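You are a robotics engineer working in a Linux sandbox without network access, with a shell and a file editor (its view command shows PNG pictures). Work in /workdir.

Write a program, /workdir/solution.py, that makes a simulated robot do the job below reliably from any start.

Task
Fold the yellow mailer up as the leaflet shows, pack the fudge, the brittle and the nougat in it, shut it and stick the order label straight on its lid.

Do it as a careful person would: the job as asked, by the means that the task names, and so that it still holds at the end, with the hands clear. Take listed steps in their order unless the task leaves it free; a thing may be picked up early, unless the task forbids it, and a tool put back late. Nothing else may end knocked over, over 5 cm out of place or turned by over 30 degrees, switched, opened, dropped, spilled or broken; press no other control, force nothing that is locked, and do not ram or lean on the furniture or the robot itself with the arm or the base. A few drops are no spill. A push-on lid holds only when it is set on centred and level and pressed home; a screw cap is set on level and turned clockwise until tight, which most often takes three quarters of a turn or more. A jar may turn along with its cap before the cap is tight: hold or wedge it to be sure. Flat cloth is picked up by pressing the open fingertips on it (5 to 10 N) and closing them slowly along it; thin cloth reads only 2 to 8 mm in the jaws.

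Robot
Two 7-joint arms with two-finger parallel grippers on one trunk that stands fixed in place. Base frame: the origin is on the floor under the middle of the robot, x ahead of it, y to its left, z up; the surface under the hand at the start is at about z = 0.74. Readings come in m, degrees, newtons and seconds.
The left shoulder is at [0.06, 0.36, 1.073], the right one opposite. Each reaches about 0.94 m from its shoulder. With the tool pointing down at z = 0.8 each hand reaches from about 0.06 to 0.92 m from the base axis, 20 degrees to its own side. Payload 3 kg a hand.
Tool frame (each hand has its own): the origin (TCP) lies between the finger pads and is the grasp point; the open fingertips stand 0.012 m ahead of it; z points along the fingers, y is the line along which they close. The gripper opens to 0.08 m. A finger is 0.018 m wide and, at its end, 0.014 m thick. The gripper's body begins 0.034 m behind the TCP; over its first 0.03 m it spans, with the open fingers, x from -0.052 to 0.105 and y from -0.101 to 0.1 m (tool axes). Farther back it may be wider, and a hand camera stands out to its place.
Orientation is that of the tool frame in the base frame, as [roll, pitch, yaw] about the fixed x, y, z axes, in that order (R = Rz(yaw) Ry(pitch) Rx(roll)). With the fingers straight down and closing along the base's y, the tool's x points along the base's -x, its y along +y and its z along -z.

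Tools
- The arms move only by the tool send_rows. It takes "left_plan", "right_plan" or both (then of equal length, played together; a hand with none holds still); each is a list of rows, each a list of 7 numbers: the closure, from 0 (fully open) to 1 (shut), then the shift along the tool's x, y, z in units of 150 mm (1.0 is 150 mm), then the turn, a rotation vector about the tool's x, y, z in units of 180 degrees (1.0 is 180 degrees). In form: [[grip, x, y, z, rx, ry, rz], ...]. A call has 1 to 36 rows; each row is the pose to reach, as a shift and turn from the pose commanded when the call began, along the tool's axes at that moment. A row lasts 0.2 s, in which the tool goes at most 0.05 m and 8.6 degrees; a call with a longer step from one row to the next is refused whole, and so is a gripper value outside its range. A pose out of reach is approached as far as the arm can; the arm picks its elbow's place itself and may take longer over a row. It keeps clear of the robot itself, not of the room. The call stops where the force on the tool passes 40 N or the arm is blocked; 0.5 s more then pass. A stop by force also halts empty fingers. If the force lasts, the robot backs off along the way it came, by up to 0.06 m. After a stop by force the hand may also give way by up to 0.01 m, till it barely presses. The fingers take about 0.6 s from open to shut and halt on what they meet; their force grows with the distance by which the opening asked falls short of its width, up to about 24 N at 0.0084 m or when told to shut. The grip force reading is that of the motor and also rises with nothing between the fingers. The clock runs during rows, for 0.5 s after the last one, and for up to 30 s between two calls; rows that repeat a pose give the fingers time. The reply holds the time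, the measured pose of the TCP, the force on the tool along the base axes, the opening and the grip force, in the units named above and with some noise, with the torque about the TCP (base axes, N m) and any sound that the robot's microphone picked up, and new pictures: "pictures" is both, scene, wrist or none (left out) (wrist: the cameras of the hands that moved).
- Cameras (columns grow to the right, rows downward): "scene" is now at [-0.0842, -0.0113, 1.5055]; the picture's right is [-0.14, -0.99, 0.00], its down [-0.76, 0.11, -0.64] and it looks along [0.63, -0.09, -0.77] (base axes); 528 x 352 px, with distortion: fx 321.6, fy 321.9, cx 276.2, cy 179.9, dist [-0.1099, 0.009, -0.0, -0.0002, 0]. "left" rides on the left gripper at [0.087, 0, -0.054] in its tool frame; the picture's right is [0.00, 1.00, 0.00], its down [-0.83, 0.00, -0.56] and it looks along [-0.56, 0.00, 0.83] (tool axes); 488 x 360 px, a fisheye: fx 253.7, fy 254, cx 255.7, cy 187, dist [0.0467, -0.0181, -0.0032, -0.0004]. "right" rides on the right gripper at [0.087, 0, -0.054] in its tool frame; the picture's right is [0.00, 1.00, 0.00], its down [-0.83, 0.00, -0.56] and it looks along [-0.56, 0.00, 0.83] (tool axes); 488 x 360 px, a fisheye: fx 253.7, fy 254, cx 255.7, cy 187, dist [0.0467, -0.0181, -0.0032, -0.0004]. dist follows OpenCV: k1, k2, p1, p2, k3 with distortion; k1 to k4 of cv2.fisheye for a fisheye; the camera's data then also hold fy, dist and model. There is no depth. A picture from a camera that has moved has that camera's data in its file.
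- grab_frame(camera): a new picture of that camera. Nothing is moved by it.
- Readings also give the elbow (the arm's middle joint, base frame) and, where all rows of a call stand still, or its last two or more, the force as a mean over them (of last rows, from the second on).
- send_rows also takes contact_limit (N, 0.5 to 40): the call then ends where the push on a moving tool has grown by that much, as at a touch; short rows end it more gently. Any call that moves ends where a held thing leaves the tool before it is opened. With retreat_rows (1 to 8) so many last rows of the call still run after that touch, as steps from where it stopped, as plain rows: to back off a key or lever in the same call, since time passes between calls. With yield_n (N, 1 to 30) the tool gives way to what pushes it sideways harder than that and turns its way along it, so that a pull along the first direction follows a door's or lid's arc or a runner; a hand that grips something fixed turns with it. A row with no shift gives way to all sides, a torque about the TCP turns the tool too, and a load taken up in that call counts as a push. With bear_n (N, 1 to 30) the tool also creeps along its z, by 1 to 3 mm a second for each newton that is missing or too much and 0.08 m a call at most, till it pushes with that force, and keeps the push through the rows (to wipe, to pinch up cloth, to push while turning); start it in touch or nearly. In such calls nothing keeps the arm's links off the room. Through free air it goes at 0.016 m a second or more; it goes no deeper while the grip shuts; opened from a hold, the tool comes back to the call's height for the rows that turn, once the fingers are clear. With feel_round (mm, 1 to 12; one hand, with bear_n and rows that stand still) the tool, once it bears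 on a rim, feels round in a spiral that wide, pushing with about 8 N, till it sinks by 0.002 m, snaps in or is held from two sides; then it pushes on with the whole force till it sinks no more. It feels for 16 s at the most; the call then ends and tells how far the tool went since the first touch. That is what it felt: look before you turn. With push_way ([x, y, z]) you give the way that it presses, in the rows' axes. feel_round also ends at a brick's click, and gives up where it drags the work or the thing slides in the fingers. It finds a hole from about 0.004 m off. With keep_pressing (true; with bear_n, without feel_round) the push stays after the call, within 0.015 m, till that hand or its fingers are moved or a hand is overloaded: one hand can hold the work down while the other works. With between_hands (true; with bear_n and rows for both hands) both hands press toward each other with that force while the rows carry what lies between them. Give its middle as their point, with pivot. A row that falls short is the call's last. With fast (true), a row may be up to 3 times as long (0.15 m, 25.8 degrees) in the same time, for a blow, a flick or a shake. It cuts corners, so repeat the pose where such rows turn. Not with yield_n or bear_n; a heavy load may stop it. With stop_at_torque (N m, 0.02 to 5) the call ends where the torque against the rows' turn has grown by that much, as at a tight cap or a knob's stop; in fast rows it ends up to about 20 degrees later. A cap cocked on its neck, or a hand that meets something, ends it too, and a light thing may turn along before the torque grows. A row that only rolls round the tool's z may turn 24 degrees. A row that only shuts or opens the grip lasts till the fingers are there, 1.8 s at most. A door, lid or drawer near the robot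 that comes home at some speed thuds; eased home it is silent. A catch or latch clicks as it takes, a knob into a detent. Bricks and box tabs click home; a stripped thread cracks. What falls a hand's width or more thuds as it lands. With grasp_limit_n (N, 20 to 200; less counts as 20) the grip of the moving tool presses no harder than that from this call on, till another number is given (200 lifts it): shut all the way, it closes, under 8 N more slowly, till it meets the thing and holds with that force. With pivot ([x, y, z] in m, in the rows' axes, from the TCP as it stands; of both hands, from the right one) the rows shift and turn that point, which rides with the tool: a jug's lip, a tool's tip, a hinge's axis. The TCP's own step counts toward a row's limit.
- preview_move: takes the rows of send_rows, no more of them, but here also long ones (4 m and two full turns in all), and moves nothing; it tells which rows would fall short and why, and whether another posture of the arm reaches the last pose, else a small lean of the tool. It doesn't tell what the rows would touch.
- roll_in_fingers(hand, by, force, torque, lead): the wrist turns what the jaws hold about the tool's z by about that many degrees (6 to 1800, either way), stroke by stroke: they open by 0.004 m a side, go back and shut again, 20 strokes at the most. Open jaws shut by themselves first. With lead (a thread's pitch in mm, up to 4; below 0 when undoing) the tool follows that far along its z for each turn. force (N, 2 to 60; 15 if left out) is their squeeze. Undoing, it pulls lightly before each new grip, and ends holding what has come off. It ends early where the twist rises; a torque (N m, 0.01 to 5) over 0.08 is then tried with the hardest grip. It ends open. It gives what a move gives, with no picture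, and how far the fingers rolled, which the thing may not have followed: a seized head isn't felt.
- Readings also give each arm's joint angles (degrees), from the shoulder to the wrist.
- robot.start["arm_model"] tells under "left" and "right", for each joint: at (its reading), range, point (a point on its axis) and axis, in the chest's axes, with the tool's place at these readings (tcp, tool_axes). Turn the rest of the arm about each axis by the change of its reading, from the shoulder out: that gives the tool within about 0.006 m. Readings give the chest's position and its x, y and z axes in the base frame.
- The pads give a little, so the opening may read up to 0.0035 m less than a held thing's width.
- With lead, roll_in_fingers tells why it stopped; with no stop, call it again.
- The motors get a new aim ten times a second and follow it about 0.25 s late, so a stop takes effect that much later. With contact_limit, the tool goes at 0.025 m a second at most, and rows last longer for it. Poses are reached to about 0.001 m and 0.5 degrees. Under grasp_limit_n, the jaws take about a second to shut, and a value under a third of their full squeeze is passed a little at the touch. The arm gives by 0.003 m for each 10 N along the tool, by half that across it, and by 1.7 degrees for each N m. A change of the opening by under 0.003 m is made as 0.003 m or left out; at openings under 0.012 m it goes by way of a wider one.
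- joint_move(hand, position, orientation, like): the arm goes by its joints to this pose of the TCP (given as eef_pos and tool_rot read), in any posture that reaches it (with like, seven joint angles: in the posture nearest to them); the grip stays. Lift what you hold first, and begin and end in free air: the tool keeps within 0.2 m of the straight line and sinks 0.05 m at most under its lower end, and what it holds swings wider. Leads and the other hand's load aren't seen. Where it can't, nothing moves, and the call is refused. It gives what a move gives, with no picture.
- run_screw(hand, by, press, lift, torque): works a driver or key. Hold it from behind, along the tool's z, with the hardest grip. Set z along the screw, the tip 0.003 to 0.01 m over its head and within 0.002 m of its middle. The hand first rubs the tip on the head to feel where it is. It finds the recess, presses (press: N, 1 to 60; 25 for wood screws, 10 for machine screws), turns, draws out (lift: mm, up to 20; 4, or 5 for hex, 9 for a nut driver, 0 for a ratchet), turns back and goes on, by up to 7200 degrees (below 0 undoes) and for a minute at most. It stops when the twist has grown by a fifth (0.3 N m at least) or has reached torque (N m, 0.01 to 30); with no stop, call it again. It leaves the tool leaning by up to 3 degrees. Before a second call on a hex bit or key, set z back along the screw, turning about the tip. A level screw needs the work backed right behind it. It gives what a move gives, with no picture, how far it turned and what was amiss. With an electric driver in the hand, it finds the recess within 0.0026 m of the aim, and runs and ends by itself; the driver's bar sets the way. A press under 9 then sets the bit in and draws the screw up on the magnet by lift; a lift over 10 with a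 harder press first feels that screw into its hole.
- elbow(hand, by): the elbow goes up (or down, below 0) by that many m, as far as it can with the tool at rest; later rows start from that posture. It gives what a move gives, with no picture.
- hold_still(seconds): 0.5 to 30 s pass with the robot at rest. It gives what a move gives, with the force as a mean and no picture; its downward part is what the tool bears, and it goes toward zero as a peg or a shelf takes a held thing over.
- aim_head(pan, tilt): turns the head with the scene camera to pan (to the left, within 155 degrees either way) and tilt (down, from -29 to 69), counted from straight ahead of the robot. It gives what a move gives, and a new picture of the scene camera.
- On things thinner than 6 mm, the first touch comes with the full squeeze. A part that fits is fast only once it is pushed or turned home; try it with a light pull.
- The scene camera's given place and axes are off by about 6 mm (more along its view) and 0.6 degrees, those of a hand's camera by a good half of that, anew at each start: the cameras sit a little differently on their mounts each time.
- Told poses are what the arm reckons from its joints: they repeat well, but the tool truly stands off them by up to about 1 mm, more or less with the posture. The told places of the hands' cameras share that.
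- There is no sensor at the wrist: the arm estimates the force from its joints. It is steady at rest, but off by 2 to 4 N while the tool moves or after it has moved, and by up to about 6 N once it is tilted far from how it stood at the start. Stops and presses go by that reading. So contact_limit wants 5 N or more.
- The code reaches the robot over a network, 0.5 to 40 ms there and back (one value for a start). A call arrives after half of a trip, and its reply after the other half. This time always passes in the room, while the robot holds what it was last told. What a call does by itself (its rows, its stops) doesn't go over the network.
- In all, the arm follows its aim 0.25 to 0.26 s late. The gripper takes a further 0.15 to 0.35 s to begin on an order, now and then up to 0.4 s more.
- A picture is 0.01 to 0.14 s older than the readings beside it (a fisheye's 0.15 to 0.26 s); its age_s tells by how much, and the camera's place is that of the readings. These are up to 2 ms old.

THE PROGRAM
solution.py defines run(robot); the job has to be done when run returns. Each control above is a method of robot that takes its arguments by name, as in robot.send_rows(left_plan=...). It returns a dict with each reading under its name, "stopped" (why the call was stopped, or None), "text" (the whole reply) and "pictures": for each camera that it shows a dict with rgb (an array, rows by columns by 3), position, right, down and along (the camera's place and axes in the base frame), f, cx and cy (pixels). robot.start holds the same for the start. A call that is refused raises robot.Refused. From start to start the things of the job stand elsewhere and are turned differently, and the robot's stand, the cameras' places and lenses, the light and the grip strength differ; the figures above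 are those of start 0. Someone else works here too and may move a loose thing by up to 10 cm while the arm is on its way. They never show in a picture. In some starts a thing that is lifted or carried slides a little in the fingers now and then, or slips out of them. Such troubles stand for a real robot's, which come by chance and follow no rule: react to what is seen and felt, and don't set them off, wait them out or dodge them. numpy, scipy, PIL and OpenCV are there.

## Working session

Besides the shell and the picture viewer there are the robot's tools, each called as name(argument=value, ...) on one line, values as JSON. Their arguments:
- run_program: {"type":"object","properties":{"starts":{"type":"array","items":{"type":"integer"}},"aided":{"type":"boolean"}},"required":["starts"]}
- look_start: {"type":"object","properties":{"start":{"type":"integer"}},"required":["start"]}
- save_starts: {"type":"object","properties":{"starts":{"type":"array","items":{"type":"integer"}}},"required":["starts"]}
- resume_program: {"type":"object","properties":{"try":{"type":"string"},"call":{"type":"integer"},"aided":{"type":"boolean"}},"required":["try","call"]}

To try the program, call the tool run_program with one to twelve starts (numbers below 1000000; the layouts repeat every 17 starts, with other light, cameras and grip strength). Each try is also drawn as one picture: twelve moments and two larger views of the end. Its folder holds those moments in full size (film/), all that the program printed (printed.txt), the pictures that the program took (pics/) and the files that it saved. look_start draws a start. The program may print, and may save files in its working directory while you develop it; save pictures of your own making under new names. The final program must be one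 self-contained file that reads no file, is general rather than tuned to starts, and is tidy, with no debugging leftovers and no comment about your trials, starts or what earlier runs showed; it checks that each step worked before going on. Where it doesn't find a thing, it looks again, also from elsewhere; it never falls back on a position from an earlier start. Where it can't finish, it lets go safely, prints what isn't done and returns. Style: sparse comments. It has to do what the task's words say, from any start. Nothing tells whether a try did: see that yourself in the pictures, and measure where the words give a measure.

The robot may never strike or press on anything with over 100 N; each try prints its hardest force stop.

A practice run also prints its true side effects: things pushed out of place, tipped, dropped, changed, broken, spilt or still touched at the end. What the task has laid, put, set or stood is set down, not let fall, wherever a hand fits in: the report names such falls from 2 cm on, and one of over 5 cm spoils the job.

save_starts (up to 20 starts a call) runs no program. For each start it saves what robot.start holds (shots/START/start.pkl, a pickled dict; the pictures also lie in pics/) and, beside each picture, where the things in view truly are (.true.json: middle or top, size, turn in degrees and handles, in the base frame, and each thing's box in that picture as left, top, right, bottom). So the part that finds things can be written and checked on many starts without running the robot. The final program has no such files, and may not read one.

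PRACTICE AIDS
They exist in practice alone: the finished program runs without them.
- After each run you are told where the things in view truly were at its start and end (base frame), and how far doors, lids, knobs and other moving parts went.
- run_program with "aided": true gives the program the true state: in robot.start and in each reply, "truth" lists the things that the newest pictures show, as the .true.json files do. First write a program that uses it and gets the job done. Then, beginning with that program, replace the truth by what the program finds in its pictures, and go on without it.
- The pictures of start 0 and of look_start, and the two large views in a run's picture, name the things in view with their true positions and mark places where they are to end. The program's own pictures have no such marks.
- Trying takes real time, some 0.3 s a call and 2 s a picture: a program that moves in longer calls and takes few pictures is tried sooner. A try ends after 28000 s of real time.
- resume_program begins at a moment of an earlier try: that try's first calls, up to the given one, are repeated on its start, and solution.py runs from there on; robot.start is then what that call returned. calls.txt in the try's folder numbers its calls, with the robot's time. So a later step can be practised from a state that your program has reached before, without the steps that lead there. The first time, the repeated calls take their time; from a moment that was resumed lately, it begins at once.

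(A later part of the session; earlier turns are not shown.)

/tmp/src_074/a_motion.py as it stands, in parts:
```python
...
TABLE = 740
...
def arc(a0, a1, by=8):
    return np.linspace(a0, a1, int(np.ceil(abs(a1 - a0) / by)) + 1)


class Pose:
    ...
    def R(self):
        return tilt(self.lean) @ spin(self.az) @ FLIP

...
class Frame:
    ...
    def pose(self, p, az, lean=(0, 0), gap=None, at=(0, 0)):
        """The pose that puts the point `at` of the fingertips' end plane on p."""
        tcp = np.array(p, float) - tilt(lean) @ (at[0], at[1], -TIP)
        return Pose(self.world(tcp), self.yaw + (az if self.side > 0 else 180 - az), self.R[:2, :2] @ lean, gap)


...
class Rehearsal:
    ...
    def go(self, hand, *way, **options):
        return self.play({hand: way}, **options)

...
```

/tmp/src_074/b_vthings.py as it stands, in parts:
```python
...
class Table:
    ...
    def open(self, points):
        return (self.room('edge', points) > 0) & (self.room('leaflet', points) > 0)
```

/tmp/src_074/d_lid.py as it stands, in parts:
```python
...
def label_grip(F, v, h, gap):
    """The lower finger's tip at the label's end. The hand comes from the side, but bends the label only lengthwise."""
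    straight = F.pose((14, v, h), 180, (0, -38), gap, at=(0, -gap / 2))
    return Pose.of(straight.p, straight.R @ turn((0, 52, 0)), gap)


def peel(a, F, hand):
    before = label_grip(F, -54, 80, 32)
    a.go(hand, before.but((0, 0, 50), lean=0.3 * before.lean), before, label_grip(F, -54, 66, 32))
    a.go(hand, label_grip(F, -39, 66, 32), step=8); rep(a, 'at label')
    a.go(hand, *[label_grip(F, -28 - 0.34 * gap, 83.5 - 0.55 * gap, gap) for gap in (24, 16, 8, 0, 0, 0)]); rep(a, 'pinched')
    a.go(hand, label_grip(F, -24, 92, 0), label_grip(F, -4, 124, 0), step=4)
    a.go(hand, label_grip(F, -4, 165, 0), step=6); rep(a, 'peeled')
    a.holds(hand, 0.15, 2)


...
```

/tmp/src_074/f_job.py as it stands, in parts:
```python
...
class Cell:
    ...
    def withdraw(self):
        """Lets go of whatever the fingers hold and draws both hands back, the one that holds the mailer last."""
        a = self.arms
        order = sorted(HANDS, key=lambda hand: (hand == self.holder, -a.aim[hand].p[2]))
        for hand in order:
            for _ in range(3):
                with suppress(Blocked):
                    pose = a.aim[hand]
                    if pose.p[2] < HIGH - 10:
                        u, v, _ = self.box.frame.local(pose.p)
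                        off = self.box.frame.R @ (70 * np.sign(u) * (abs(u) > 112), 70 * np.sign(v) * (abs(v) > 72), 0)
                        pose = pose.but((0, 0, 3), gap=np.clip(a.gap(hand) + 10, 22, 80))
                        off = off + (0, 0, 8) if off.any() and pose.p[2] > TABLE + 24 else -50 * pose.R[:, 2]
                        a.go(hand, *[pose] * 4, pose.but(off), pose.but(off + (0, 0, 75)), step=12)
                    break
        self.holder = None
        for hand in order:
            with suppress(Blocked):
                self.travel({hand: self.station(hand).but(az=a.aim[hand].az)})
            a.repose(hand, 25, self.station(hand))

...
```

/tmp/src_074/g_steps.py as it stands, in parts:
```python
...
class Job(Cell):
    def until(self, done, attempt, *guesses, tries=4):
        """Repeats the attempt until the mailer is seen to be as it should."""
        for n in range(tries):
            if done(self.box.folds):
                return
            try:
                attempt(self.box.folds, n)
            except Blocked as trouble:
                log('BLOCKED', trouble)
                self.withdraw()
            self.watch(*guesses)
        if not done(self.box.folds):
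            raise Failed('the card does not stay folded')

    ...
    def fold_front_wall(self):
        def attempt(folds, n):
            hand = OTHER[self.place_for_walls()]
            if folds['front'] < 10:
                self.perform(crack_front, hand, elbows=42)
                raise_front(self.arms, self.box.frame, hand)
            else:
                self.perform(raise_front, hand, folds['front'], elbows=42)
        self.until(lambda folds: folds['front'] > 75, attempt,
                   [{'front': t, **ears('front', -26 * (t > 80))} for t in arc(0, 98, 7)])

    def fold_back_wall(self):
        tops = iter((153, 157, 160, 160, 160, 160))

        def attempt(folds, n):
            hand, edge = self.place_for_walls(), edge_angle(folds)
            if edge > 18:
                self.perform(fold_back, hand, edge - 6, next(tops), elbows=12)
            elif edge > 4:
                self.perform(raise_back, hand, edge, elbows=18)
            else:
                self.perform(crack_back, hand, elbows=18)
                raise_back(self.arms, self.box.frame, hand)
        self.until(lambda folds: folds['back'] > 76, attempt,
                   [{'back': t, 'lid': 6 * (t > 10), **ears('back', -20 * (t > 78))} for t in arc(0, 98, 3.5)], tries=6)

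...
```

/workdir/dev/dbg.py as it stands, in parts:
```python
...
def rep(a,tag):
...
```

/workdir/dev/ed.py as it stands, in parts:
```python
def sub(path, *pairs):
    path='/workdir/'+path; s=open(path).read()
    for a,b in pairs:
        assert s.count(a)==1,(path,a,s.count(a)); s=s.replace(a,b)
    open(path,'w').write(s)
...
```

```bash
cd /workdir; python - <<'E'
exec(open('dev/ed.py').read())
sub('src/d_lid.py',
 ("for gap in (24, 16, 8, 0, 0, 0)]); rep(a, 'pinched')","for gap in (24, 16, 8, 0, 0, 0)], patience=3); rep(a, 'pinched')"),
 ("label_grip(F, -4, 124, 0), step=4)","label_grip(F, -4, 124, 0), step=4, patience=3)"),
 ("a.go(hand, label_grip(F, -4, 165, 0), step=6); rep","a.go(hand, label_grip(F, -4, 165, 0), step=6, patience=3); rep"))
sub('src/f_job.py',
 ("""                        off = off + (0, 0, 8) if off.any() and pose.p[2] > TABLE + 24 else -50 * pose.R[:, 2]
""","""                        sideways = off.any() and pose.p[2] > TABLE + 24 and np.linalg.norm((pose.p - self.label.o)[:2]) > 90
                        off = off + (0, 0, 8) if sideways else -50 * pose.R[:, 2]
"""))
sub('src/g_steps.py',
 ("*guesses, tries=4):","*guesses, tries=5):"),
 ("for t in arc(0, 98, 7)])\n\n    def fold_back_wall","for t in arc(0, 98, 7)], tries=8)\n\n    def fold_back_wall"),
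 ("iter((153, 157, 160, 160, 160, 160))","iter((153, 157))"),("next(tops)","next(tops, 160)"),
 ("for t in arc(0, 98, 3.5)], tries=6)","for t in arc(0, 98, 3.5)], tries=11)"))
E
cat src/b_vision.py src/b_vthings.py
```

```text
def rectangle(u0, u1, v0, v1):
    return [(u0, v0), (u1, v0), (u1, v1), (u0, v1)]


def dieline():
    """Each panel of the flat mailer: the panel it hangs on, a point and the axis of its crease, its outline."""
    ear = np.array([(95, 61), (145, 61), (149, 65), (149, 99), (124, 114), (95, 115.5)])
    wing = np.array([(87, 120), (100, 123), (112, 132), (125, 150), (135, 168), (135, 207), (87, 224)])
    corner = np.array([(81, 232.7), (81, 266), (79, 274), (73, 282), (62, 285.5)])
    notch = [(10 * cos(t), 10 * sin(t) - 117.3) for t in range(180, -1, -45)]
    panels = {'floor': (None, (0, 0), (1, 0), rectangle(-98.3, 98.3, -58.9, 58.9)),
              'front': ('floor', (0, -58.9), (-1, 0), [(-95, -58.9), (-95, -117.3), *notch, (95, -117.3), (95, -58.9)]),
              'back': ('floor', (0, 58.9), (1, 0), rectangle(-95, 95, 58.9, 118.4)),
              'lid': ('back', (0, 118.4), (1, 0), rectangle(-87, 87, 118.4, 232.7)),
              'flap': ('lid', (0, 232.7), (1, 0), [*corner, *corner[::-1] * (-1, 1)])}
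    for side in (1, -1):
        for name, parent, u, shape in (
                ('front ear', 'front', 94.9, ear * (1, -1)), ('back ear', 'back', 94.9, ear), ('wing', 'lid', 87, wing),
                ('outer', 'floor', 98.3, rectangle(98.3, 157.4, -60, 60)),
                ('top', ('outer', side), 157.4, rectangle(157.4, 164.1, -56, 56)),
                ('inner', ('top', side), 164.1, [(164.1, -56), (222, -53), (222, 53), (164.1, 56)])):
            panels[name, side] = parent, (side * u, 0), (0, -side), np.array(shape) * (side, 1)
    return panels


def rim(shape, step=6):
    """Points along an outline, and the outward normal at each."""
    a = np.c_[shape, np.zeros(len(shape))]
    b = np.roll(a, -1, 0)
    sense = np.sign(np.cross(a, b)[:, 2].sum())
    points, normals = [], []
    for p, q in zip(a, b):
        n = int(np.ceil(np.linalg.norm(q - p) / step))
        points += list(p + np.arange(n)[:, None] / n * (q - p))
        normals += [sense * np.cross(q - p, (0, 0, 1)) / np.linalg.norm(q - p)] * n
    return np.array(points), np.array(normals)


PANELS = dieline()
RIMS = {name: rim(panel[3]) for name, panel in PANELS.items()}
CARD = 2.8


class Mailer:
    """Where the mailer's floor lies and how far each crease is folded."""

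    def __init__(self, frame, folds=None):
        self.frame, self.folds = frame, {**dict.fromkeys(list(PANELS)[1:], 0.), **(folds or {})}

    def but(self, frame=None, folds=None):
        return Mailer(frame or self.frame, {**self.folds, **(folds or {})})

    def faces(self):
        """Per panel its outline, the outward normals and the normal of its face, in the room."""
        placed, faces = {None: (self.frame.R, self.frame.world((0, 0, CARD / 2)))}, []
        for name, (parent, point, axis, _) in PANELS.items():
            R, origin = placed[parent]
            fold, point = turn(self.folds.get(name, 0) * np.array([*axis, 0])), np.array([*point, 0])
            R, origin = placed[name] = R @ fold, origin + R @ (point - fold @ point)
            faces.append((RIMS[name][0] @ R.T + origin, RIMS[name][1] @ R.T, R[:, 2]))
        return faces


def sample(image, pixels, outside=0):
    x, y = (np.float32(pixels[..., i]).reshape(len(pixels), -1) for i in (0, 1))
    values = cv2.remap(image, x, y, cv2.INTER_LINEAR, borderValue=outside)
    return values.reshape(pixels.shape[:-1] + image.shape[2:])


def coolness(rgb):
    return (rgb[..., 2] - rgb[..., 0]) / (rgb.sum(2) + 30)


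class View:
    """A picture, balanced on the table's blue. `mount` is its camera's shift, turn and edge bias against what is told."""

    def __init__(self, picture, mount):
        self.picture, self.mount = picture, mount
        self.place = 1000 * np.array(picture['position'])
        self.axes = np.array([picture[k] for k in ('right', 'down', 'along')]).T
        rgb = np.float32(picture['rgb'])
        cool = coolness(cv2.blur(rgb, (5, 5)))
        table = cool >= 0.7 * np.percentile(np.r_[cool[cool > 0.03], 0.1], 70)
        self.rgb = rgb * np.float32((100, 126, 160) / np.median(rgb[table], 0)) if table.mean() > 0.03 else rgb
        soft = cv2.GaussianBlur(self.rgb, (0, 0), 0.6)
        self.hue, self.saturation, self.value = cv2.cvtColor(soft / 160, cv2.COLOR_RGB2HSV).transpose(2, 0, 1)
        self.blue = np.float32((coolness(soft) > 0.075) & (abs(self.hue - 215) < 30))
        self.yellow = np.float32((abs(self.hue - 48) < 12) & (self.saturation > 0.5) & (self.value > 0.15))
        self.yellowness = self.rgb[..., :2].min(2) - self.rgb[..., 2]

    def project(self, points):
        d = ((points - self.place) @ self.axes - self.mount[:3]) @ turn(self.mount[3:6])
        c, k = self.picture, self.picture['dist']
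        radius = np.hypot(d[..., 0], d[..., 1]) + 1e-9
        t = np.minimum(np.arctan2(radius, d[..., 2]), 1.3 if c['model'] == 'fisheye' else 1.0)
        if c['model'] == 'fisheye':
            xy = d[..., :2] * (t * np.polyval([*k[3::-1], 1], t * t) / radius)[..., None]
        else:
            xy = d[..., :2] * (np.tan(t) / radius)[..., None]
            r2 = (xy * xy).sum(-1, keepdims=True)
            skew = np.array([k[3], k[2]])
            xy = xy * (np.polyval([k[4], k[1], k[0], 1], r2) + 2 * xy @ skew[:, None]) + r2 * skew
        return xy * (c['f'], c['fy']) + (c['cx'], c['cy'])

    def plan(self, image, frame, u, v, h):
        """The image as a map of the level plane at height h, with rows along u and columns along v."""
        return sample(image, self.project(frame.world(np.stack(np.broadcast_arrays(u[:, None], v, h), -1))))

    def lit(self, faces, thickness):
        return np.vstack([p + np.sign((self.place - p[0]) @ face) * face * thickness / 2 for p, _, face in faces])

    def mask(self, faces):
        mask = np.zeros(self.blue.shape, np.uint8)
        ends = np.cumsum([len(face[0]) for face in faces])
        for outline in np.split(np.int32(self.project(self.lit(faces, CARD)) * 8), ends[:-1]):
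            cv2.fillPoly(mask, [outline], 1, shift=3)
        return mask

    def match(self, faces):
        return float(((self.yellow - self.blue) * self.mask(faces)).sum())

    def edges(self, faces, thickness, reach, shade, inside, outside):
        """Which outline points show as an edge within reach pixels, where, the normals there, and how many should."""
        points, normals = self.lit(faces, thickness), np.vstack([face[1] for face in faces])
        planes = np.vstack([np.cross(n, face) for _, n, face in faces])
        at = self.project(points)
        along = self.project(points + planes) - at
        across = along[:, ::-1] * (1, -1) / (np.linalg.norm(along, axis=1, keepdims=True) + 1e-9)
        across *= np.sign(((self.project(points + normals) - at) * across).sum(1, keepdims=True))
        bare = sample(np.float32(self.mask(faces)), at[:, None] + across[:, None] * [[2.5], [5]], 1).max(1) < 0.5
        steps = np.arange(-reach - 5, reach + 5.1, 0.5)
        lines = at[:, None] + across[:, None] * steps[:, None]
        profile, ins, outs = (sample(image, lines) for image in (shade, inside, outside))
        drop = profile[:, 8:-12] - profile[:, 12:-8]
        good = drop * (ins[:, 6:-14] > 0.5) * (np.maximum(outs[:, 15:-5], outs[:, 20:]) > 0.5)
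        good *= 1 - 0.4 * abs(steps[10:-10]) / reach
        best = good.argmax(1)
        k = np.flatnonzero(bare & (good.max(1) > 12) & (best > 0) & (best < drop.shape[1] - 1))
        a, b, c = (drop[k, best[k] + i] for i in (-1, 0, 1))
        shift = steps[10 + best[k]] + np.clip(0.25 * (c - a) / np.maximum(2 * b - a - c, 1e-3), -0.5, 0.5)
        due = bare & (sample(np.maximum(inside, outside), lines[:, [len(steps) // 2 - 6, len(steps) // 2 + 6]]).min(1) > 0.5)
        return k, at[k] + across[k] * shift[:, None], across[k], due


def fit(views, faces, start, spread, thickness, images, reaches=(10, 6, 4, 3, 3)):
    """Fits the outline faces(x) to the edges in the views. Returns x, its errors and the share of edges that agree."""
    x = np.array(start, float)
    for reach in reaches:
        now = faces(x)
        found = [view.edges(now, thickness, reach, *images(view)) for view in views]

        def misses(y):
            shape = faces(y)
            return [((view.project(view.lit(shape, thickness)[k]) - at) * across).sum(1) + view.mount[6]
                    for view, (k, at, across, _) in zip(views, found)]
        miss = np.concatenate(misses(x))
        J = np.array([(np.concatenate(misses(x + d)) - miss) / 0.01 for d in 0.01 * np.eye(len(x))]).T
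        step, prior = np.zeros(len(x)), 1 / np.square(spread)
        for scale in np.geomspace(reach, reach / 5, 6):
            weights = 0.5 / (1 + np.square((miss + J @ step) / scale))
            H = J.T * weights @ J + np.diag(prior)
            step = -np.linalg.solve(H, J.T @ (weights * miss) + prior * (x - start))
        x += step
    near = sum((due[k] & (abs(m) < 1.5)).sum() for m, (k, _, _, due) in zip(misses(x), found))
    return x, np.sqrt(np.diag(np.linalg.inv(H))), near / max(sum(f[3].sum() for f in found), 40)


def card_images(view):
    return view.yellowness, view.yellow, view.blue


def slide(views, box, reach, swing):
    """The nearby place at which the mailer covers the most yellow and the least table."""
    for step, by in ((15, 6), (5, 2), (2, 1)):
        faces = box.faces()
        points = np.vstack([np.vstack([0.9 * p[::3] + 0.1 * p.mean(0), 0.5 * (p[::8] + p.mean(0))]) for p, _, _ in faces])
        middle = points.mean(0) * (1, 1, 0)
        line = np.arange(-(reach // step), reach // step + 1) * step
        shifts = np.array([(x, y, 0) for x in line for y in line])
        angles = np.arange(-(swing // by), swing // by + 1) * by
        scores = np.array([sum(sample(view.yellow - view.blue, view.project(
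            (points - middle) @ spin(a).T + middle + shifts[:, None])).sum(1) for view in views) for a in angles])
        i, j = np.unravel_index(np.argmax(scores - 0.01 * (abs(angles)[:, None] + abs(shifts).sum(1))), scores.shape)
        box = box.but(Frame(spin(angles[i]) @ (box.frame.o - middle) + middle + shifts[j], box.frame.yaw + angles[i]))
        reach, swing = step, by
    return box


def refine(views, box, loose):
    """The mailer fitted to the views with the creases in `loose` free, and the share of its edges that agree."""
    def shaped(x):
        return box.but(Frame((*x[:2], TABLE), x[2]), dict(zip(loose, x[3:])))
    start = [*box.frame.o[:2], box.frame.yaw, *(box.folds[name] for name in loose)]
    x, _, share = fit(views, lambda x: shaped(x).faces(), start, [20, 20, 10, *loose.values()], CARD, card_images)
    return shaped(x), share


def calibrate(views, box):
    """Fits the flat mailer and all the cameras' mounts together."""
    mounts = list({id(view.mount): view.mount for view in views}.values())
    spread = [(4, 4, 4, 0.5, 0.5, 0.5, 0.3)] * len(mounts)

    def faces(x):
        for mount, values in zip(mounts, x[3:].reshape(-1, 7)):
            mount[:] = values
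        return Mailer(Frame((*x[:2], TABLE), x[2])).faces()
    start = np.r_[box.frame.o[:2], box.frame.yaw, np.zeros(7 * len(mounts))]
    x, _, share = fit(views, faces, start, np.r_[30, 30, 10, np.ravel(spread)], CARD, card_images, (16, 10, 6, 4, 3, 3))
    return Mailer(Frame((*x[:2], TABLE), x[2])), share


def find_blank(view):
    x, y = np.arange(100, 1000, 5.), np.arange(-700, 700, 5.)
    blobs, count = ndimage.label(ndimage.binary_opening(view.plan(view.yellow, ROOM, x, y, CARD) > 0.5, iterations=2))
    sizes = np.bincount(blobs.ravel(), minlength=2)[1:] * 25
    if sizes.max() < 40000:
        return None
    i, j = np.mean(np.nonzero(blobs == sizes.argmax() + 1), 1)
    return slide([view], Mailer(Frame((x[0] + 5 * i, y[0] + 5 * j - 50, TABLE), 0)), 45, 180)


def track(views, box, guesses):
    """Follows the mailer from its last known state, with a wider search if it is not found close by."""
    loose = {**dict.fromkeys(box.folds, 2), **{name: 15 for guess in guesses for name in guess[0]}}
    best = box, -1

    def choose(box):
        for guess in guesses:
            box = max((box.but(folds=folds) for folds in guess), key=lambda b: sum(view.match(b.faces()) for view in views))
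        return box
    box = choose(box)
    for reach, swing in ((0, 0), (30, 6), (135, 42)):
        found = refine(views, choose(slide(views, box, reach, swing)) if reach else box, loose)
        best = max(best, found, key=lambda pair: pair[1])
        if best[1] > 0.8:
            break
    return best


SWEETS = {'fudge': (350, 21, 74), 'brittle': (25, 11, 70), 'nougat': (130, 45, 66)}
LABEL = rim(rectangle(-28, 28, -40, 40), 3)
FEEDER = 75


def spots(frame, u, v):
    return frame.world(np.stack(np.broadcast_arrays(u[:, None], v, 0), -1))


def best_match(layers, masks, allowed, near, u, v, size, angles):
    """Turns and shifts a template over the layers; masks(u, v) gives its regions and their weights for each layer."""
    line = np.arange(-(size // (u[1] - u[0])), size // (u[1] - u[0]) + 1) * (u[1] - u[0])
    grid = np.stack(np.meshgrid(line, line, indexing='ij'), -1)
    best = 0, None
    for yaw in angles:
        kernels = [sum(w * m / m.sum() for w, m in regions) for regions in masks(*(grid @ spin(yaw)[:2, :2]).transpose(2, 0, 1))]
        score = allowed * sum(cv2.filter2D(np.float32(layer), -1, kernel) for layer, kernel in zip(layers, kernels))
        i, j = np.unravel_index(score.argmax(), score.shape)
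        if score[i, j] > best[0]:
            best = score[i, j], near.sub(u[i], v[j], yaw)
    return best


def find_sweet(view, name, where, near=ROOM, reach=None):
    """A frame on the middle of the sweet with u along it, or None. `where` tells at which points it may lie."""
    u, v = (np.arange(-reach, reach, 1.5),) * 2 if reach else (np.arange(150, 1000, 3.), np.arange(-750, 850, 3.))
    colours = {k: (abs(wrap(view.hue - hue)) < width) * np.clip(5 * view.saturation - 1, 0, 1)
               for k, (hue, width, _) in SWEETS.items()}
    thing = (1 - view.blue) * (1 - view.yellow)
    layers = [view.plan(np.float32(image), near, u, v, 10) for image in (thing, 2 * colours[name] - sum(colours.values()))]
    length = SWEETS[name][2] / 2

    def masks(u, v):
        body, wide = (abs(u) < length + 2) & (abs(v) < 22), (abs(u) < length + 12) & (abs(v) < 32)
        return [(1, body), (-0.9, wide & ~body)], [(1, body & ((abs(u) > length - 8) | (abs(v) > 12))), (-0.7, wide & ~body)]
    coloured = ndimage.uniform_filter(layers[1], int(76 / (u[1] - u[0]))) > 0.03
    score, found = best_match(layers, masks, coloured & where(spots(near, u, v)), near, u, v, 60, range(0, 180, 3 if reach else 10))
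    return found if score > 0.75 else None


def count_packed(view, B):
    """About how many sweets cover the mailer's yellow floor."""
    covered = np.float32((view.saturation < 0.6) | (abs(wrap(view.hue - 45)) > 17))
    return (4 * view.plan(covered, B, np.arange(-82, 83, 2.), np.arange(-42, 47, 2.), 20).sum() - 600) / 2420


def paper_images(view):
    paper = np.float32((view.saturation < 0.33) & (view.value > 0.62)) * (1 - view.blue)
    return view.rgb.min(2), paper, 1 - paper


def fit_label(view, frame, h):
    """The label's frame, with v away from its barcode, and the share of its edges that agree."""
    def face(x):
        placed = Frame((*x[:2], TABLE), x[2])
        return [(placed.world(LABEL[0] + (0, 0, h)), LABEL[1] @ placed.R.T, np.array([0, 0, 1.]))]
    x, _, share = fit([view], face, [*frame.o[:2], frame.yaw], [20, 20, 15], 0, paper_images, (20, 12, 6, 4, 3))
    return Frame((*x[:2], TABLE), x[2]), share


def find_label(view, where):
    """The label's frame on its feeder, or None."""
    x, y = np.arange(150, 1000, 4.), np.arange(-850, 750, 4.)
    dark = np.float32(view.value < 0.55)
    layers = [view.plan(image, ROOM, x, y, FEEDER) for image in (paper_images(view)[1] * (1 - dark), dark, view.blue)]

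    def masks(u, v):
        paper, case = (abs(u) < 28) & (abs(v) < 40), (abs(u) < 60) & (abs(v - 43) < 59)
        around = (abs(u) < 80) & (abs(v - 33) < 90) & ~paper & ~case
        return [(1, paper)], [(1, case & ~paper), (-0.2, around)], [(0.4, around)]
    score, found = best_match(layers, masks, where(spots(ROOM, x, y)), ROOM, x, y, 132, range(0, 360, 5))
    return found if score > 1.5 else None


def largest(mask, least=0):
    blobs, _ = ndimage.label(mask)
    sizes = np.bincount(blobs.ravel(), minlength=2)[1:]
    return np.isin(blobs, 1 + np.flatnonzero(sizes >= max(least * sizes.max(), 1) if least else sizes == max(sizes.max(), 1)))


def hull(mask):
    filled = np.zeros(mask.shape, np.uint8)
    return cv2.fillConvexPoly(filled, cv2.convexHull(cv2.findNonZero(np.uint8(mask))), 1) > 0 if mask.any() else mask


class Table:
    """Maps of how far each place is from the table's edge, the leaflet and the feeder."""
    x, y = np.arange(0, 1200, 5.), np.arange(-900, 900, 5.)

    def __init__(self, view, blank):
        dark = view.value < 0.55
        blue, other = (view.plan(np.float32(image), ROOM, self.x, self.y, 0) > 0.5
                       for image in (view.blue, (1 - view.blue) * (1 - view.mask(blank.faces())) * ~dark))
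        top = hull(largest(ndimage.binary_opening(blue, iterations=2), 0.15))
        leaflet = ndimage.binary_opening(ndimage.binary_fill_holes(other & top), np.ones((13, 13)))
        leaflet = ndimage.binary_dilation(largest(leaflet), iterations=5, mask=other & top)
        self.maps = {'edge': self.distance(~top) - 12, 'leaflet': self.distance(hull(leaflet))}

    @staticmethod
    def distance(taken):
        if not taken.any():
            return np.full(taken.shape, 999, np.float32)
        return np.float32(5 * (ndimage.distance_transform_edt(~taken) - ndimage.distance_transform_edt(taken)))

    def add_feeder(self, label):
        u, v, _ = label.local(spots(ROOM, self.x, self.y)).transpose(2, 0, 1)
        self.maps['feeder'] = self.distance((abs(u) < 62) & (abs(v - 43) < 61) | (abs(u) < 30) & (abs(v) < 42))

    def room(self, kind, points):
        i, j = (np.clip(np.int32((points[..., n] - axis[0]) / 5 + 0.5), 0, len(axis) - 1) for n, axis in enumerate((self.x, self.y)))
        return self.maps[kind][i, j]

    def open(self, points):
        return (self.room('edge', points) > 0) & (self.room('leaflet', points) > 0)
```

```bash
cd /workdir; sed -n 110,270p src/c_fold.py; sed -n 1,107p src/d_lid.py; sed -n 183,200p src/d_lid.py; cat src/e_plan.py
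```

```text
        a.wait(3)
        a.go(hand, low(t), step=1.5); rep(a, 'more')
    a.wait(8); rep(a, 'held')
    away = low(115).but(H.R @ (0, -80, 10))
    a.go(hand, *map(low, arc(top, 118, 5)), away, step=8)
    a.play({hand: [away.but(H.R @ (0, -20, 130))], OTHER[hand]: [holder.but((0, 0, 100))]})


def clamp(B, side, lean=8, h=32, gap=0, back=0):
    """The pinch on the front wall, near its end."""
    return B.half(side).pose((78.5 - 0.56 * lean, -58.9 - back, h), 0, (lean, 0), gap)


def pinch_front(a, B, hand, side, lean=12, press=3):
    a.go(hand, clamp(B, side, lean, 80, 40, 55), clamp(B, side, lean, 70, 40, 4), clamp(B, side, lean, 32, 40, 4))
    a.go(hand, clamp(B, side, lean, gap=14), *[clamp(B, side, lean)] * 3)
    a.holds(hand, 1.2, 5)
    if press:
        a.go(hand, clamp(B, side, lean, 32 - press), step=2)


def release(a, B, hand):
    eased = a.aim[hand].but((0, 0, 3))
    above = eased.but((*eased.lean * 0.7, 40), gap=36)
    a.go(hand, eased, *[eased.but(gap=36)] * 3, above, above.but(B.R @ (0, -45, 20)))


BACK_EAR = np.array([(-55, 44, 30, 15, 32, -3, 78), (-25, 46, 30, 15, 32, -3, 78), (0, 48, 32, 13, 30, 0, 78),
                     (30, 48, 30, -5, 28, 0, 72), (60, 46, 35, -45, 25, -13, 56), (100, 36, 38, -75, 24, -15, 40),
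                     (135, 36, 38, -84, 24, -12, 28)]).T


def ear_pose(S, k, t, r, h, az, lean, gap):
    """One fingertip behind an ear (k = 1 front, -1 back) that stands at the angle t, at r from its crease."""
    along, push = np.array([cos(t), k * sin(t)]), np.array([-sin(t), k * cos(t)])
    x, y = np.array([cos(az), sin(az)]), np.array([-sin(az), cos(az)])
    p = np.array([94.9, -k * 58.9]) + r * along - (8.75 * abs(push @ x) + 6.65 * abs(push @ y) + 1.4) * push
    return S.pose((*(p - 8 * sin(np.array(lean))), h), az, lean, gap, at=y * (gap / 2 + 6.65))


def back_ear(a, B, side):
    S, hand = B.half(side), HAND[side]

    def at(t):
        r, h, az, out, fore, gap = (np.interp(t, BACK_EAR[0], column) for column in BACK_EAR[1:])
        return ear_pose(S, -1, t, r, h, az, (out, fore), gap)
    a.go(hand, at(-55).but(S.R @ (50, 0, 70)), at(-55).but(S.R @ (30, 0, 10)), *map(at, arc(-55, 135))); rep(a, 'be135')
    a.wait(3)
    a.go(hand, *map(at, arc(125, 70, 12)), at(70).but(S.R @ (10, -10, 50)))


def front_ear(a, B, side):
    def at(t):
        return ear_pose(B.half(side), 1, t, 30, 37, 0, (0, 0), 76)
    a.go(HAND[side], at(-50).but((0, 0, 50)), *map(at, arc(-50, 145, 10))); rep(a, 'fe145')
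    a.wait(3)
    a.go(HAND[side], *map(at, arc(130, 60, 12)), at(60).but((0, 0, 60)))


def strip_pose(S, t, push=2):
    """Shut fingers that carry the edge of the straight side strip at the angle t."""
    lean, az, bite = np.interp(t, (10, 30, 60, 95), (20, 25, 20, 5)), np.interp(t, (35, 75), (0, -90)), np.interp(t, (10, 35), (14, 17))
    edge = (98.3, 1.4) + (123.7 - push) * np.array([cos(t), sin(t)]) + 1.4 * np.array([sin(t), -cos(t)])
    along = max(t, 90 - lean)
    u, h = edge - bite * np.array([cos(along), sin(along)])
    return S.pose((u, np.interp(t, (45, 92), (-5, -22)), h), az, (lean, 0), 0, at=(-8.75 * abs(cos(az)) - 13.3 * abs(sin(az)), 0))


def astride(S, u, h, gap, roll=0):
    return S.pose((u, -22, h), -90, (roll, -8), gap)


def raise_side(a, B, side):
    """The holding hand tips the blank so that the other gets under the side strip, stands it up and turns it over."""
    S, hand, other = B.half(side), HAND[side], HAND[-side]
    held = a.aim[other]
    tipped = held.but(S.R @ (-7.2, 0, 8.2), lean=held.lean + S.R[:2, :2] @ (-9, 0))

    def over(k, gap=56):
        u, h = (98.3, 1.4) + sum(r * np.array([cos(t), sin(t)]) for r, t in ((59.1, 91), (6.7, 91 + k / 2), (46, 91 + k), (1.4, 1 + k)))
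        return S.pose((u, -22, h), -90, (0, 0), gap, at=(-13.3 - 28, 0))
    outside = strip_pose(S, 10, -20)
    a.go(hand, outside.but((0, 0, 80)))
    a.go(other, tipped, step=3, swing=3); rep(a, 'rolled')
    a.go(hand, outside.but((0, 0, 8)))
    a.go(hand, outside, step=2.5)
    a.go(hand, strip_pose(S, 10), step=6); rep(a, 'under')
    a.go(other, held.but((0, 0, 4)), step=3, swing=2)
    a.go(other, held, step=1.5); rep(a, 'lowered')
    a.go(hand, *[strip_pose(S, t) for t in np.r_[arc(13, 45, 3), arc(50, 92, 5)]]); rep(a, 's92')
    a.go(hand, *[over(35, gap) for gap in (0, 14, 28, 42, 56, 56, 56)]); rep(a, 'open')
    a.go(hand, *map(over, arc(35, 80, 6)[1:]), astride(S, 86, 53, 56), step=8); rep(a, 'flat')
    a.go(hand, *[astride(S, 81, 52, 44)] * 2, step=5); rep(a, 'astride')


def regain_side(a, B, side, start):
    """Gets astride a side strip that is half folded, and stands it up again."""
    S, hand = B.half(side), HAND[side]

    def at(t):
        return astride(S, 98.3 - 20 * sin(t) + 45 * cos(t), 20 * cos(t) + 45 * sin(t), 56, min(90 - t, 28))
    a.go(hand, at(start).but(S.R @ (35, 0, 75)), at(start).but(S.R @ (10, 0, 20)))
    a.go(hand, *map(at, arc(start, 90, 5)), astride(S, 81, 47, 44), step=6); rep(a, 'regained')


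def stand_side(a, B, side, folds):
    if folds['top', side] + folds['inner', side] > 50:
        regain_side(a, B, side, np.clip(folds['outer', side], 35, 80))
    else:
        raise_side(a, B, side)


def lower_inner_wall(a, B, side):
    a.go(HAND[side], astride(B.half(side), 82, 22, 42, -7), step=6); rep(a, 'down')


def latch(a, B, side):
    """Brings the inner wall to the outer one and presses on their top with the palm until the tabs click into the slots."""
    S, hand, clicks = B.half(side), HAND[side], a.clicks
    a.go(hand, *[astride(S, 100.5 - gap / 2, 22, gap, -7) for gap in (35, 28, 21, 16)]); rep(a, 'near')
    for gap, h in 2 * ((0, 10), (0, 7), (10.5, 10), (9.5, 7), (0, 6), (11.5, 8)):
        a.go(hand, *[astride(S, 95, 22, gap, -3)] * 6); rep(a, 'shut %s' % gap)
        a.holds(hand, 5, 20)
        a.go(hand, astride(S, 95, h, gap, -3), step=1.6, patience=1); rep(a, 'pressed')
        a.go(hand, *[astride(S, 95, h + 2 - 0.5 * i, 20) for i in range(5)], patience=1); rep(a, 'opened')
        a.go(hand, astride(S, 95, 8, 20), step=1.6, patience=1); rep(a, 'home')
        a.go(hand, astride(S, 95, 22, 20), step=5)
        if a.clicks >= clicks + 2:
            break
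    a.go(hand, astride(S, 93, 90, 30))


def first_side(a, B, side, folds):
    """Until the first wall has caught the back ear, the holding hand props the back wall upright by the far wing."""
    other = HAND[-side]

    def prop(v, out=0):
        return B.half(-side).pose((122 + out, v, 130), 0, (30, 0), 0, at=(0, -13.3))
    stand_side(a, B, side, folds)
    release(a, B, other)
    a.go(other, prop(-60, 70), prop(115, 70), prop(115))
    a.go(other, *[prop(51 - 70 * sin(folds['lid']))] * 2, step=8); rep(a, 'poked')
    lower_inner_wall(a, B, side)
    a.go(other, prop(100), step=15)
    latch(a, B, side)
    a.go(other, prop(100, 70), prop(-40, 70))


def second_side(a, B, side, folds):
    stand_side(a, B, side, folds)
    lower_inner_wall(a, B, side)
    latch(a, B, side)


def on_lid(lid, s, n=0):
    """(v, h) of the point s along the lid and n off its inner face; lid is 0 when upright and 90 when shut."""
    return np.array([58.9 - s * sin(lid) - n * cos(lid), 60.9 + s * cos(lid) - n * sin(lid)])


def on_flap(lid, flap, r, n=0):
    return on_lid(lid, 114.3 + r * cos(flap) - n * sin(flap), r * sin(flap) + n * cos(flap))


def side_grip(B, side, h=36, gap=0, back=0):
    return B.half(side).pose((95, -33 - back, h), -90, (0, -14), gap)


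def pinch_side(a, B, side):
    a.go(HAND[side], side_grip(B, side, 100, 50, 20), side_grip(B, side, 36, 50))
    a.go(HAND[side], side_grip(B, side, 36, 22), *[side_grip(B, side)] * 3)
    a.holds(HAND[side], 6, 14)
    a.go(HAND[side], side_grip(B, side, 33), step=2)


def flap_grip(B, side, lid, flap, gap=0, r=30):
    return B.half(side).pose((50, *on_flap(lid, flap, r)), 0, (0, -lid - flap), gap)


def pinch_flap(a, B, side, lid, flap):
    a.go(HAND[side], flap_grip(B, side, lid, flap, 76, 75), flap_grip(B, side, lid, flap, 76))
    a.go(HAND[side], flap_grip(B, side, lid, flap, 20), *[flap_grip(B, side, lid, flap)] * 3); rep(a, 'pinched')
    a.holds(HAND[side], 1.2, 5)


def lean_lid(a, B, side, lid=5, by=27):
    """Sets the lid back, so that its wing is out of the rising side strip's way."""
    pinch_flap(a, B, side, lid, 0)
    a.go(HAND[side], *[flap_grip(B, side, lid - (lid + by) * t, 8 * t) for t in np.linspace(0, 1, 8)]); rep(a, 'leaned')
    a.wait(2)
    a.go(HAND[side], *[flap_grip(B, side, -8, 0, gap) for gap in (0, 50, 50, 50)], flap_grip(B, side, -8, 0, 50, 75))


def bend_flap(a, B, side, lid=0, flap=0):
    pinch_flap(a, B, side, lid, flap)
    a.go(HAND[side], *[flap_grip(B, side, lid - (lid + 35) * t, flap + (112 - flap) * t) for t in np.linspace(0, 1, 14)]); rep(a, 'bent')
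    a.wait(3)
    a.go(HAND[side], flap_grip(B, side, -28, 90), *[flap_grip(B, side, -18, 66, gap) for gap in (0, 44, 44, 44)],
         flap_grip(B, side, -18, 66, 44, 85))


def turn_wing(a, B, side, lid=0, start=0):
    S, hand = B.half(side), HAND[side]

    def at(t, gap=0, out=0):
        r = 30 + out
        return S.pose((87 + r * cos(t), *on_lid(lid * (1 - t / 100), 78 + out, r * sin(t))), -t, (23 * cos(t), -23 * sin(t)), gap)
    a.go(hand, at(start, 70, 70), at(start, 70), at(start, 20), *[at(start)] * 3); rep(a, 'pinched')
    a.holds(hand, 1.2, 5)
    a.go(hand, *map(at, arc(start, 100, 6))); rep(a, 'turned')
    a.wait(3)
    a.go(hand, *map(at, arc(92, 58, 9)), *[at(58, 40)] * 3, at(58, 40, 45))


def squeeze_wing(a, B, side):
    S, hand = B.half(side), HAND[side]

    def at(u, n, gap):
        return S.pose((u, *on_lid(0, 58, n)), 0, (64, 0), gap, at=(0, -gap / 2))
    a.go(hand, at(170, 15, 56).but((0, 0, 50)), at(125, 15, 56)); rep(a, 'beside')
    a.go(hand, at(78, 17, 56), step=8)
    a.go(hand, *[at(78, np.interp(gap, (25, 56), (22, 17)), gap) for gap in (45, 35, 25, 25, 25)], at(59, 22, 25), step=8)
    a.go(hand, *[at(59, 15.6, 17)] * 4); rep(a, 'squeezed')
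    a.wait(3)
    a.go(hand, *[at(59, 20, 44)] * 3, at(125, 20, 44), at(190, 20, 44).but((0, 0, 60)))


def press_lid(a, B, side, start=72):
    def at(lid):
        return B.half(side).pose((20, *on_lid(lid, 88, -1.4)), 0, (0, -5), 70, at=(0, 35))
    a.go(HAND[side], *map(at, arc(start, 88, 3))); rep(a, 'l88')
    a.go(HAND[side], at(90).but((0, 0, -6)), step=1.5); rep(a, 'home')
    a.wait(3)
    a.go(HAND[side], at(90).but((0, 0, 8)), step=3)
    a.go(HAND[side], at(90).but((0, 0, 80)))


def shut_lid(a, B, side, start=-14):
    """Spans lid and flap like a tent, which steers the flap in behind the front wall."""
    S, hand = B.half(side), HAND[side]

    def tent(lid, s, front, back):
        return S.pose((20, *on_lid(lid, s, (front - back) / 2)), 0, (0, -lid), front + back)

    def span(lid, flap=112, s=88):
        back, front = on_lid(lid, s, -1.4), on_flap(lid, flap, 30, -1.4)
        return S.pose((20, *(back + front) / 2), 0, (0, -heading(back - front)), np.linalg.norm(back - front))

    def leave(lid, lean, gap):
        return S.pose((20, *on_lid(lid, 88, -1.4)), 0, (0, -lean), gap, at=(0, gap / 2))
    a.go(hand, tent(start, 175, 24, 40), tent(start, 145, 24, 40))
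    a.go(hand, tent(start, 108, 24, 40), tent(-8, 106, 26, 25), tent(-5, 105, 27, 12), *[span(-2, 110, 104)] * 3,
         span(-1, 111, 96), span(0), step=6); rep(a, 'span')
    release(a, B, HAND[-side])
    a.go(HAND[-side], side_grip(B, -side, 150, 40, 60).but(S.R @ (-110, 0, 0)))
    a.go(hand, *map(span, arc(3, 70, 3))); rep(a, 'l70')
    a.go(hand, leave(70, 20, 46), leave(71, 10, 56), *[leave(72, 5, 70)] * 2); rep(a, 'open')
    press_lid(a, B, side)




def put_in(a, B, hand, u):
    """Takes a sweet low to the mailer, over its wall and down: beside a wall, or with u = 0 between the other two."""
    side, lean, gap = SIDE[hand], -6 * np.sign(u), 40 - SQUEEZE
    u0, v0, _ = B.local(a.aim[hand].p) if hand in a.aim else (0, 0, 0)
    out = side * max(side * u0, 255)
    if v0 > 60:
        a.go(hand, a.aim[hand].but(B.R @ (out - u0, 0, 0)), step=35)
    a.go(hand, B.pose((side * 240, -8, 30), -90, gap=gap), B.pose((side * 160, -8, 45), -90, gap=gap), step=35)
    a.holds(hand, 34, 43, 3)
    a.go(hand, *[B.pose((x, -4, h), -90, (lean, 0), gap) for x, h in ((side * 140, 80), (u, 80), (u, 40))], step=25)
    a.holds(hand, 34, 43, 3)
    lower(a, hand, B.pose((u, -4, 21.5 if u == 0 else 13), -90, (lean, 0), gap), 10); rep(a, 'in')
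    open_and_rise(a, hand, 47, B.R @ (lean / 2, 0, 0))


HAND_SHAPE = np.array([(x, y, z) for z, xs, ys in ((-34, (-15, 15), (-100, -50, 0, 50, 100)), (-75, (-31, 31), (-100, 0, 100)),
                                                   (-45, (-52,), (-18, 18)), (-35, (70, 105), (-20, 20)), (-75, (105,), (0,)),
                                                   (-140, (-45, 45), (-45, 45)), (-220, (-50, 50), (-50, 50)))
                       for x in xs for y in ys])


def hand_points(pose):
    tips = [(x, y * (pose.gap / 2 + 14), TIP) for x in (-9, 9) for y in (-1, 1)]
    return np.vstack([HAND_SHAPE, tips]) @ pose.R.T + pose.p


def excess(x, limit, scale):
    return np.square(np.maximum(x - limit, 0) / scale)


class Sweep:
    """The room and the reach that the gestures play(arms, frame) need, and the headings and places that suit the arms."""

    def __init__(self, play, folds=None, yaw=0, slack=180, region=(0, 999, 999)):
        self.yaw, self.slack, self.region, rehearsal = yaw, slack, region, Rehearsal()
        play(rehearsal, ROOM)
        poses = {hand: list({id(s[hand]): s[hand] for s in rehearsal.steps if hand in s}.values()) for hand in rehearsal.aim}
        card = [face[0] for face in Mailer(ROOM, folds).faces()] if folds else []
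        points = np.vstack([hand_points(pose) for way in poses.values() for pose in way] + card) - ROOM.o
        points = points[np.argsort(points[:, 2])]
        self.points = points[np.unique(np.round(points[:, :2] / 15), axis=0, return_index=True)[1]]
        self.poses = {hand: self.pack(way[::len(way) // 60 + 1]) for hand, way in poses.items()}

    @staticmethod
    def pack(poses):
        up = np.array([-pose.R[:, 2] for pose in poses])
        return np.array([pose.p - ROOM.o for pose in poses]) + 207 * up, up, np.array([pose.az for pose in poses])

    def clearance(self, table, origins, yaw):
        points = self.points @ spin(yaw).T
        low, tall = points[points[:, 2] < FEEDER + 8], points[points[:, 2] < 275]
        tall = tall - 0.3 * tall[:, 2:] * (1, 0, 0)
        return np.minimum(table.room('feeder', origins[:, None] + low).min(1, initial=999),
                          table.room('leaflet', origins[:, None] + tall).min(1, initial=999))

    def strain(self, origins, yaw):
        cost = 0
        for hand, (wrist, up, az) in self.poses.items():
            wrist, up = origins[:, None] + wrist @ spin(yaw).T, up @ spin(yaw).T
            out = wrist - SHOULDER[hand]
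            along = (out * up).sum(2)
            stretch = np.hypot(along, np.sqrt((out * out).sum(2) - along ** 2) - 88)
            cost += (excess(stretch, 680, 12) + excess(-stretch, -270, 30) + excess(-wrist[..., 0], -270, 20) +
                     excess(abs(wrist_turn(hand, wrist, az + yaw)), 140, 6)).max(1)
        return cost

    def cost(self, table, origins, yaw, wanted=30, rim=110):
        askew = excess(abs(wrap(yaw - self.yaw)), self.slack, 4)
        if askew > 50:
            return np.full(len(origins), 1e4 + askew)
        overhang = -table.room('edge', origins[:, None] + self.points[self.points[:, 2] < 8] @ spin(yaw).T).min(1, initial=999)
        (x, y, _), (near, far, aside) = origins.T, self.region
        astray = excess(-x, -near, 10) + excess(x, far, 20) + excess(abs(y), aside, 45)
        return (askew + astray + self.strain(origins, yaw) + excess(-self.clearance(table, origins, yaw), -wanted, 6) +
                excess(overhang, 0, 40) + excess(-table.room('edge', origins), -rim, 15))

    def cost_at(self, table, frame):
        return float(self.cost(table, frame.o[None], frame.yaw)[0])

    def low_points(self, frame):
        return frame.world(self.points[self.points[:, 2] < 35])


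def plan_drag(table, box, goals, holds):
    """The cheapest way to bring the mailer to where one of the goals has room: the hold's key and the frames on the way."""
    pivot = np.array([0, 0 if box.folds['back'] > 60 else 48, 0])
    start = box.frame.world(pivot)
    x, y = (np.arange(start[i] - (start[i] - low) // 15 * 15, high, 15) for i, low, high in ((0, 330, 780), (1, -300, 300)))
    yaws = -90 + wrap(box.frame.yaw + 90) + np.arange(-240, 241, 6)
    yaws = yaws[abs(yaws + 90) < 186]
    places = spots(ROOM, x, y).reshape(-1, 3)
    shape = len(yaws), len(x), len(y)
    first = tuple(np.argmin(abs(axis - value)) for axis, value in ((wrap(yaws - box.frame.yaw), 0), (x, start[0]), (y, start[1])))

    def costs(sweep):
        return np.array([sweep.cost(table, places - spin(yaw) @ pivot, yaw) for yaw in yaws]).reshape(shape)
    ends, best = np.min([costs(goal) for goal in goals], 0) + excess(abs(y), 30, 150), (np.inf,)
    moves = np.indices((3, 3, 3)).reshape(3, -1).T - 1
    lengths = 0.06 * np.linalg.norm(moves * (1.5, 1, 1), axis=1)
    for key, hold in holds.items():
        toll = 0.2 * costs(hold)
        total = np.full(shape, 1e6)
        total[first] = 5 * toll[first]
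        for _ in range(70):
            total = np.minimum(total, ndimage.grey_erosion(total, structure=-lengths.reshape(3, 3, 3), mode='nearest') + toll)
        price, way = (total + ends).min(), [np.array(np.unravel_index((total + ends).argmin(), shape))]
        if price < best[0]:
            while tuple(way[-1]) != first:
                near = np.clip(way[-1] + moves, 0, np.array(shape) - 1)
                way.append(near[np.argmin(total[tuple(near.T)] + lengths + 1e6 * (near == way[-1]).all(1))])
            way = np.array([(x[i], y[j], yaws[k]) for k, i, j in way[::-1]])
            way[1:-1] = (way[:-2] + way[1:-1] + way[2:]) / 3
            best = price, key, [Frame(np.array([*p, TABLE]) - spin(yaw) @ pivot, yaw) for *p, yaw in way]
    return best[1:]
```

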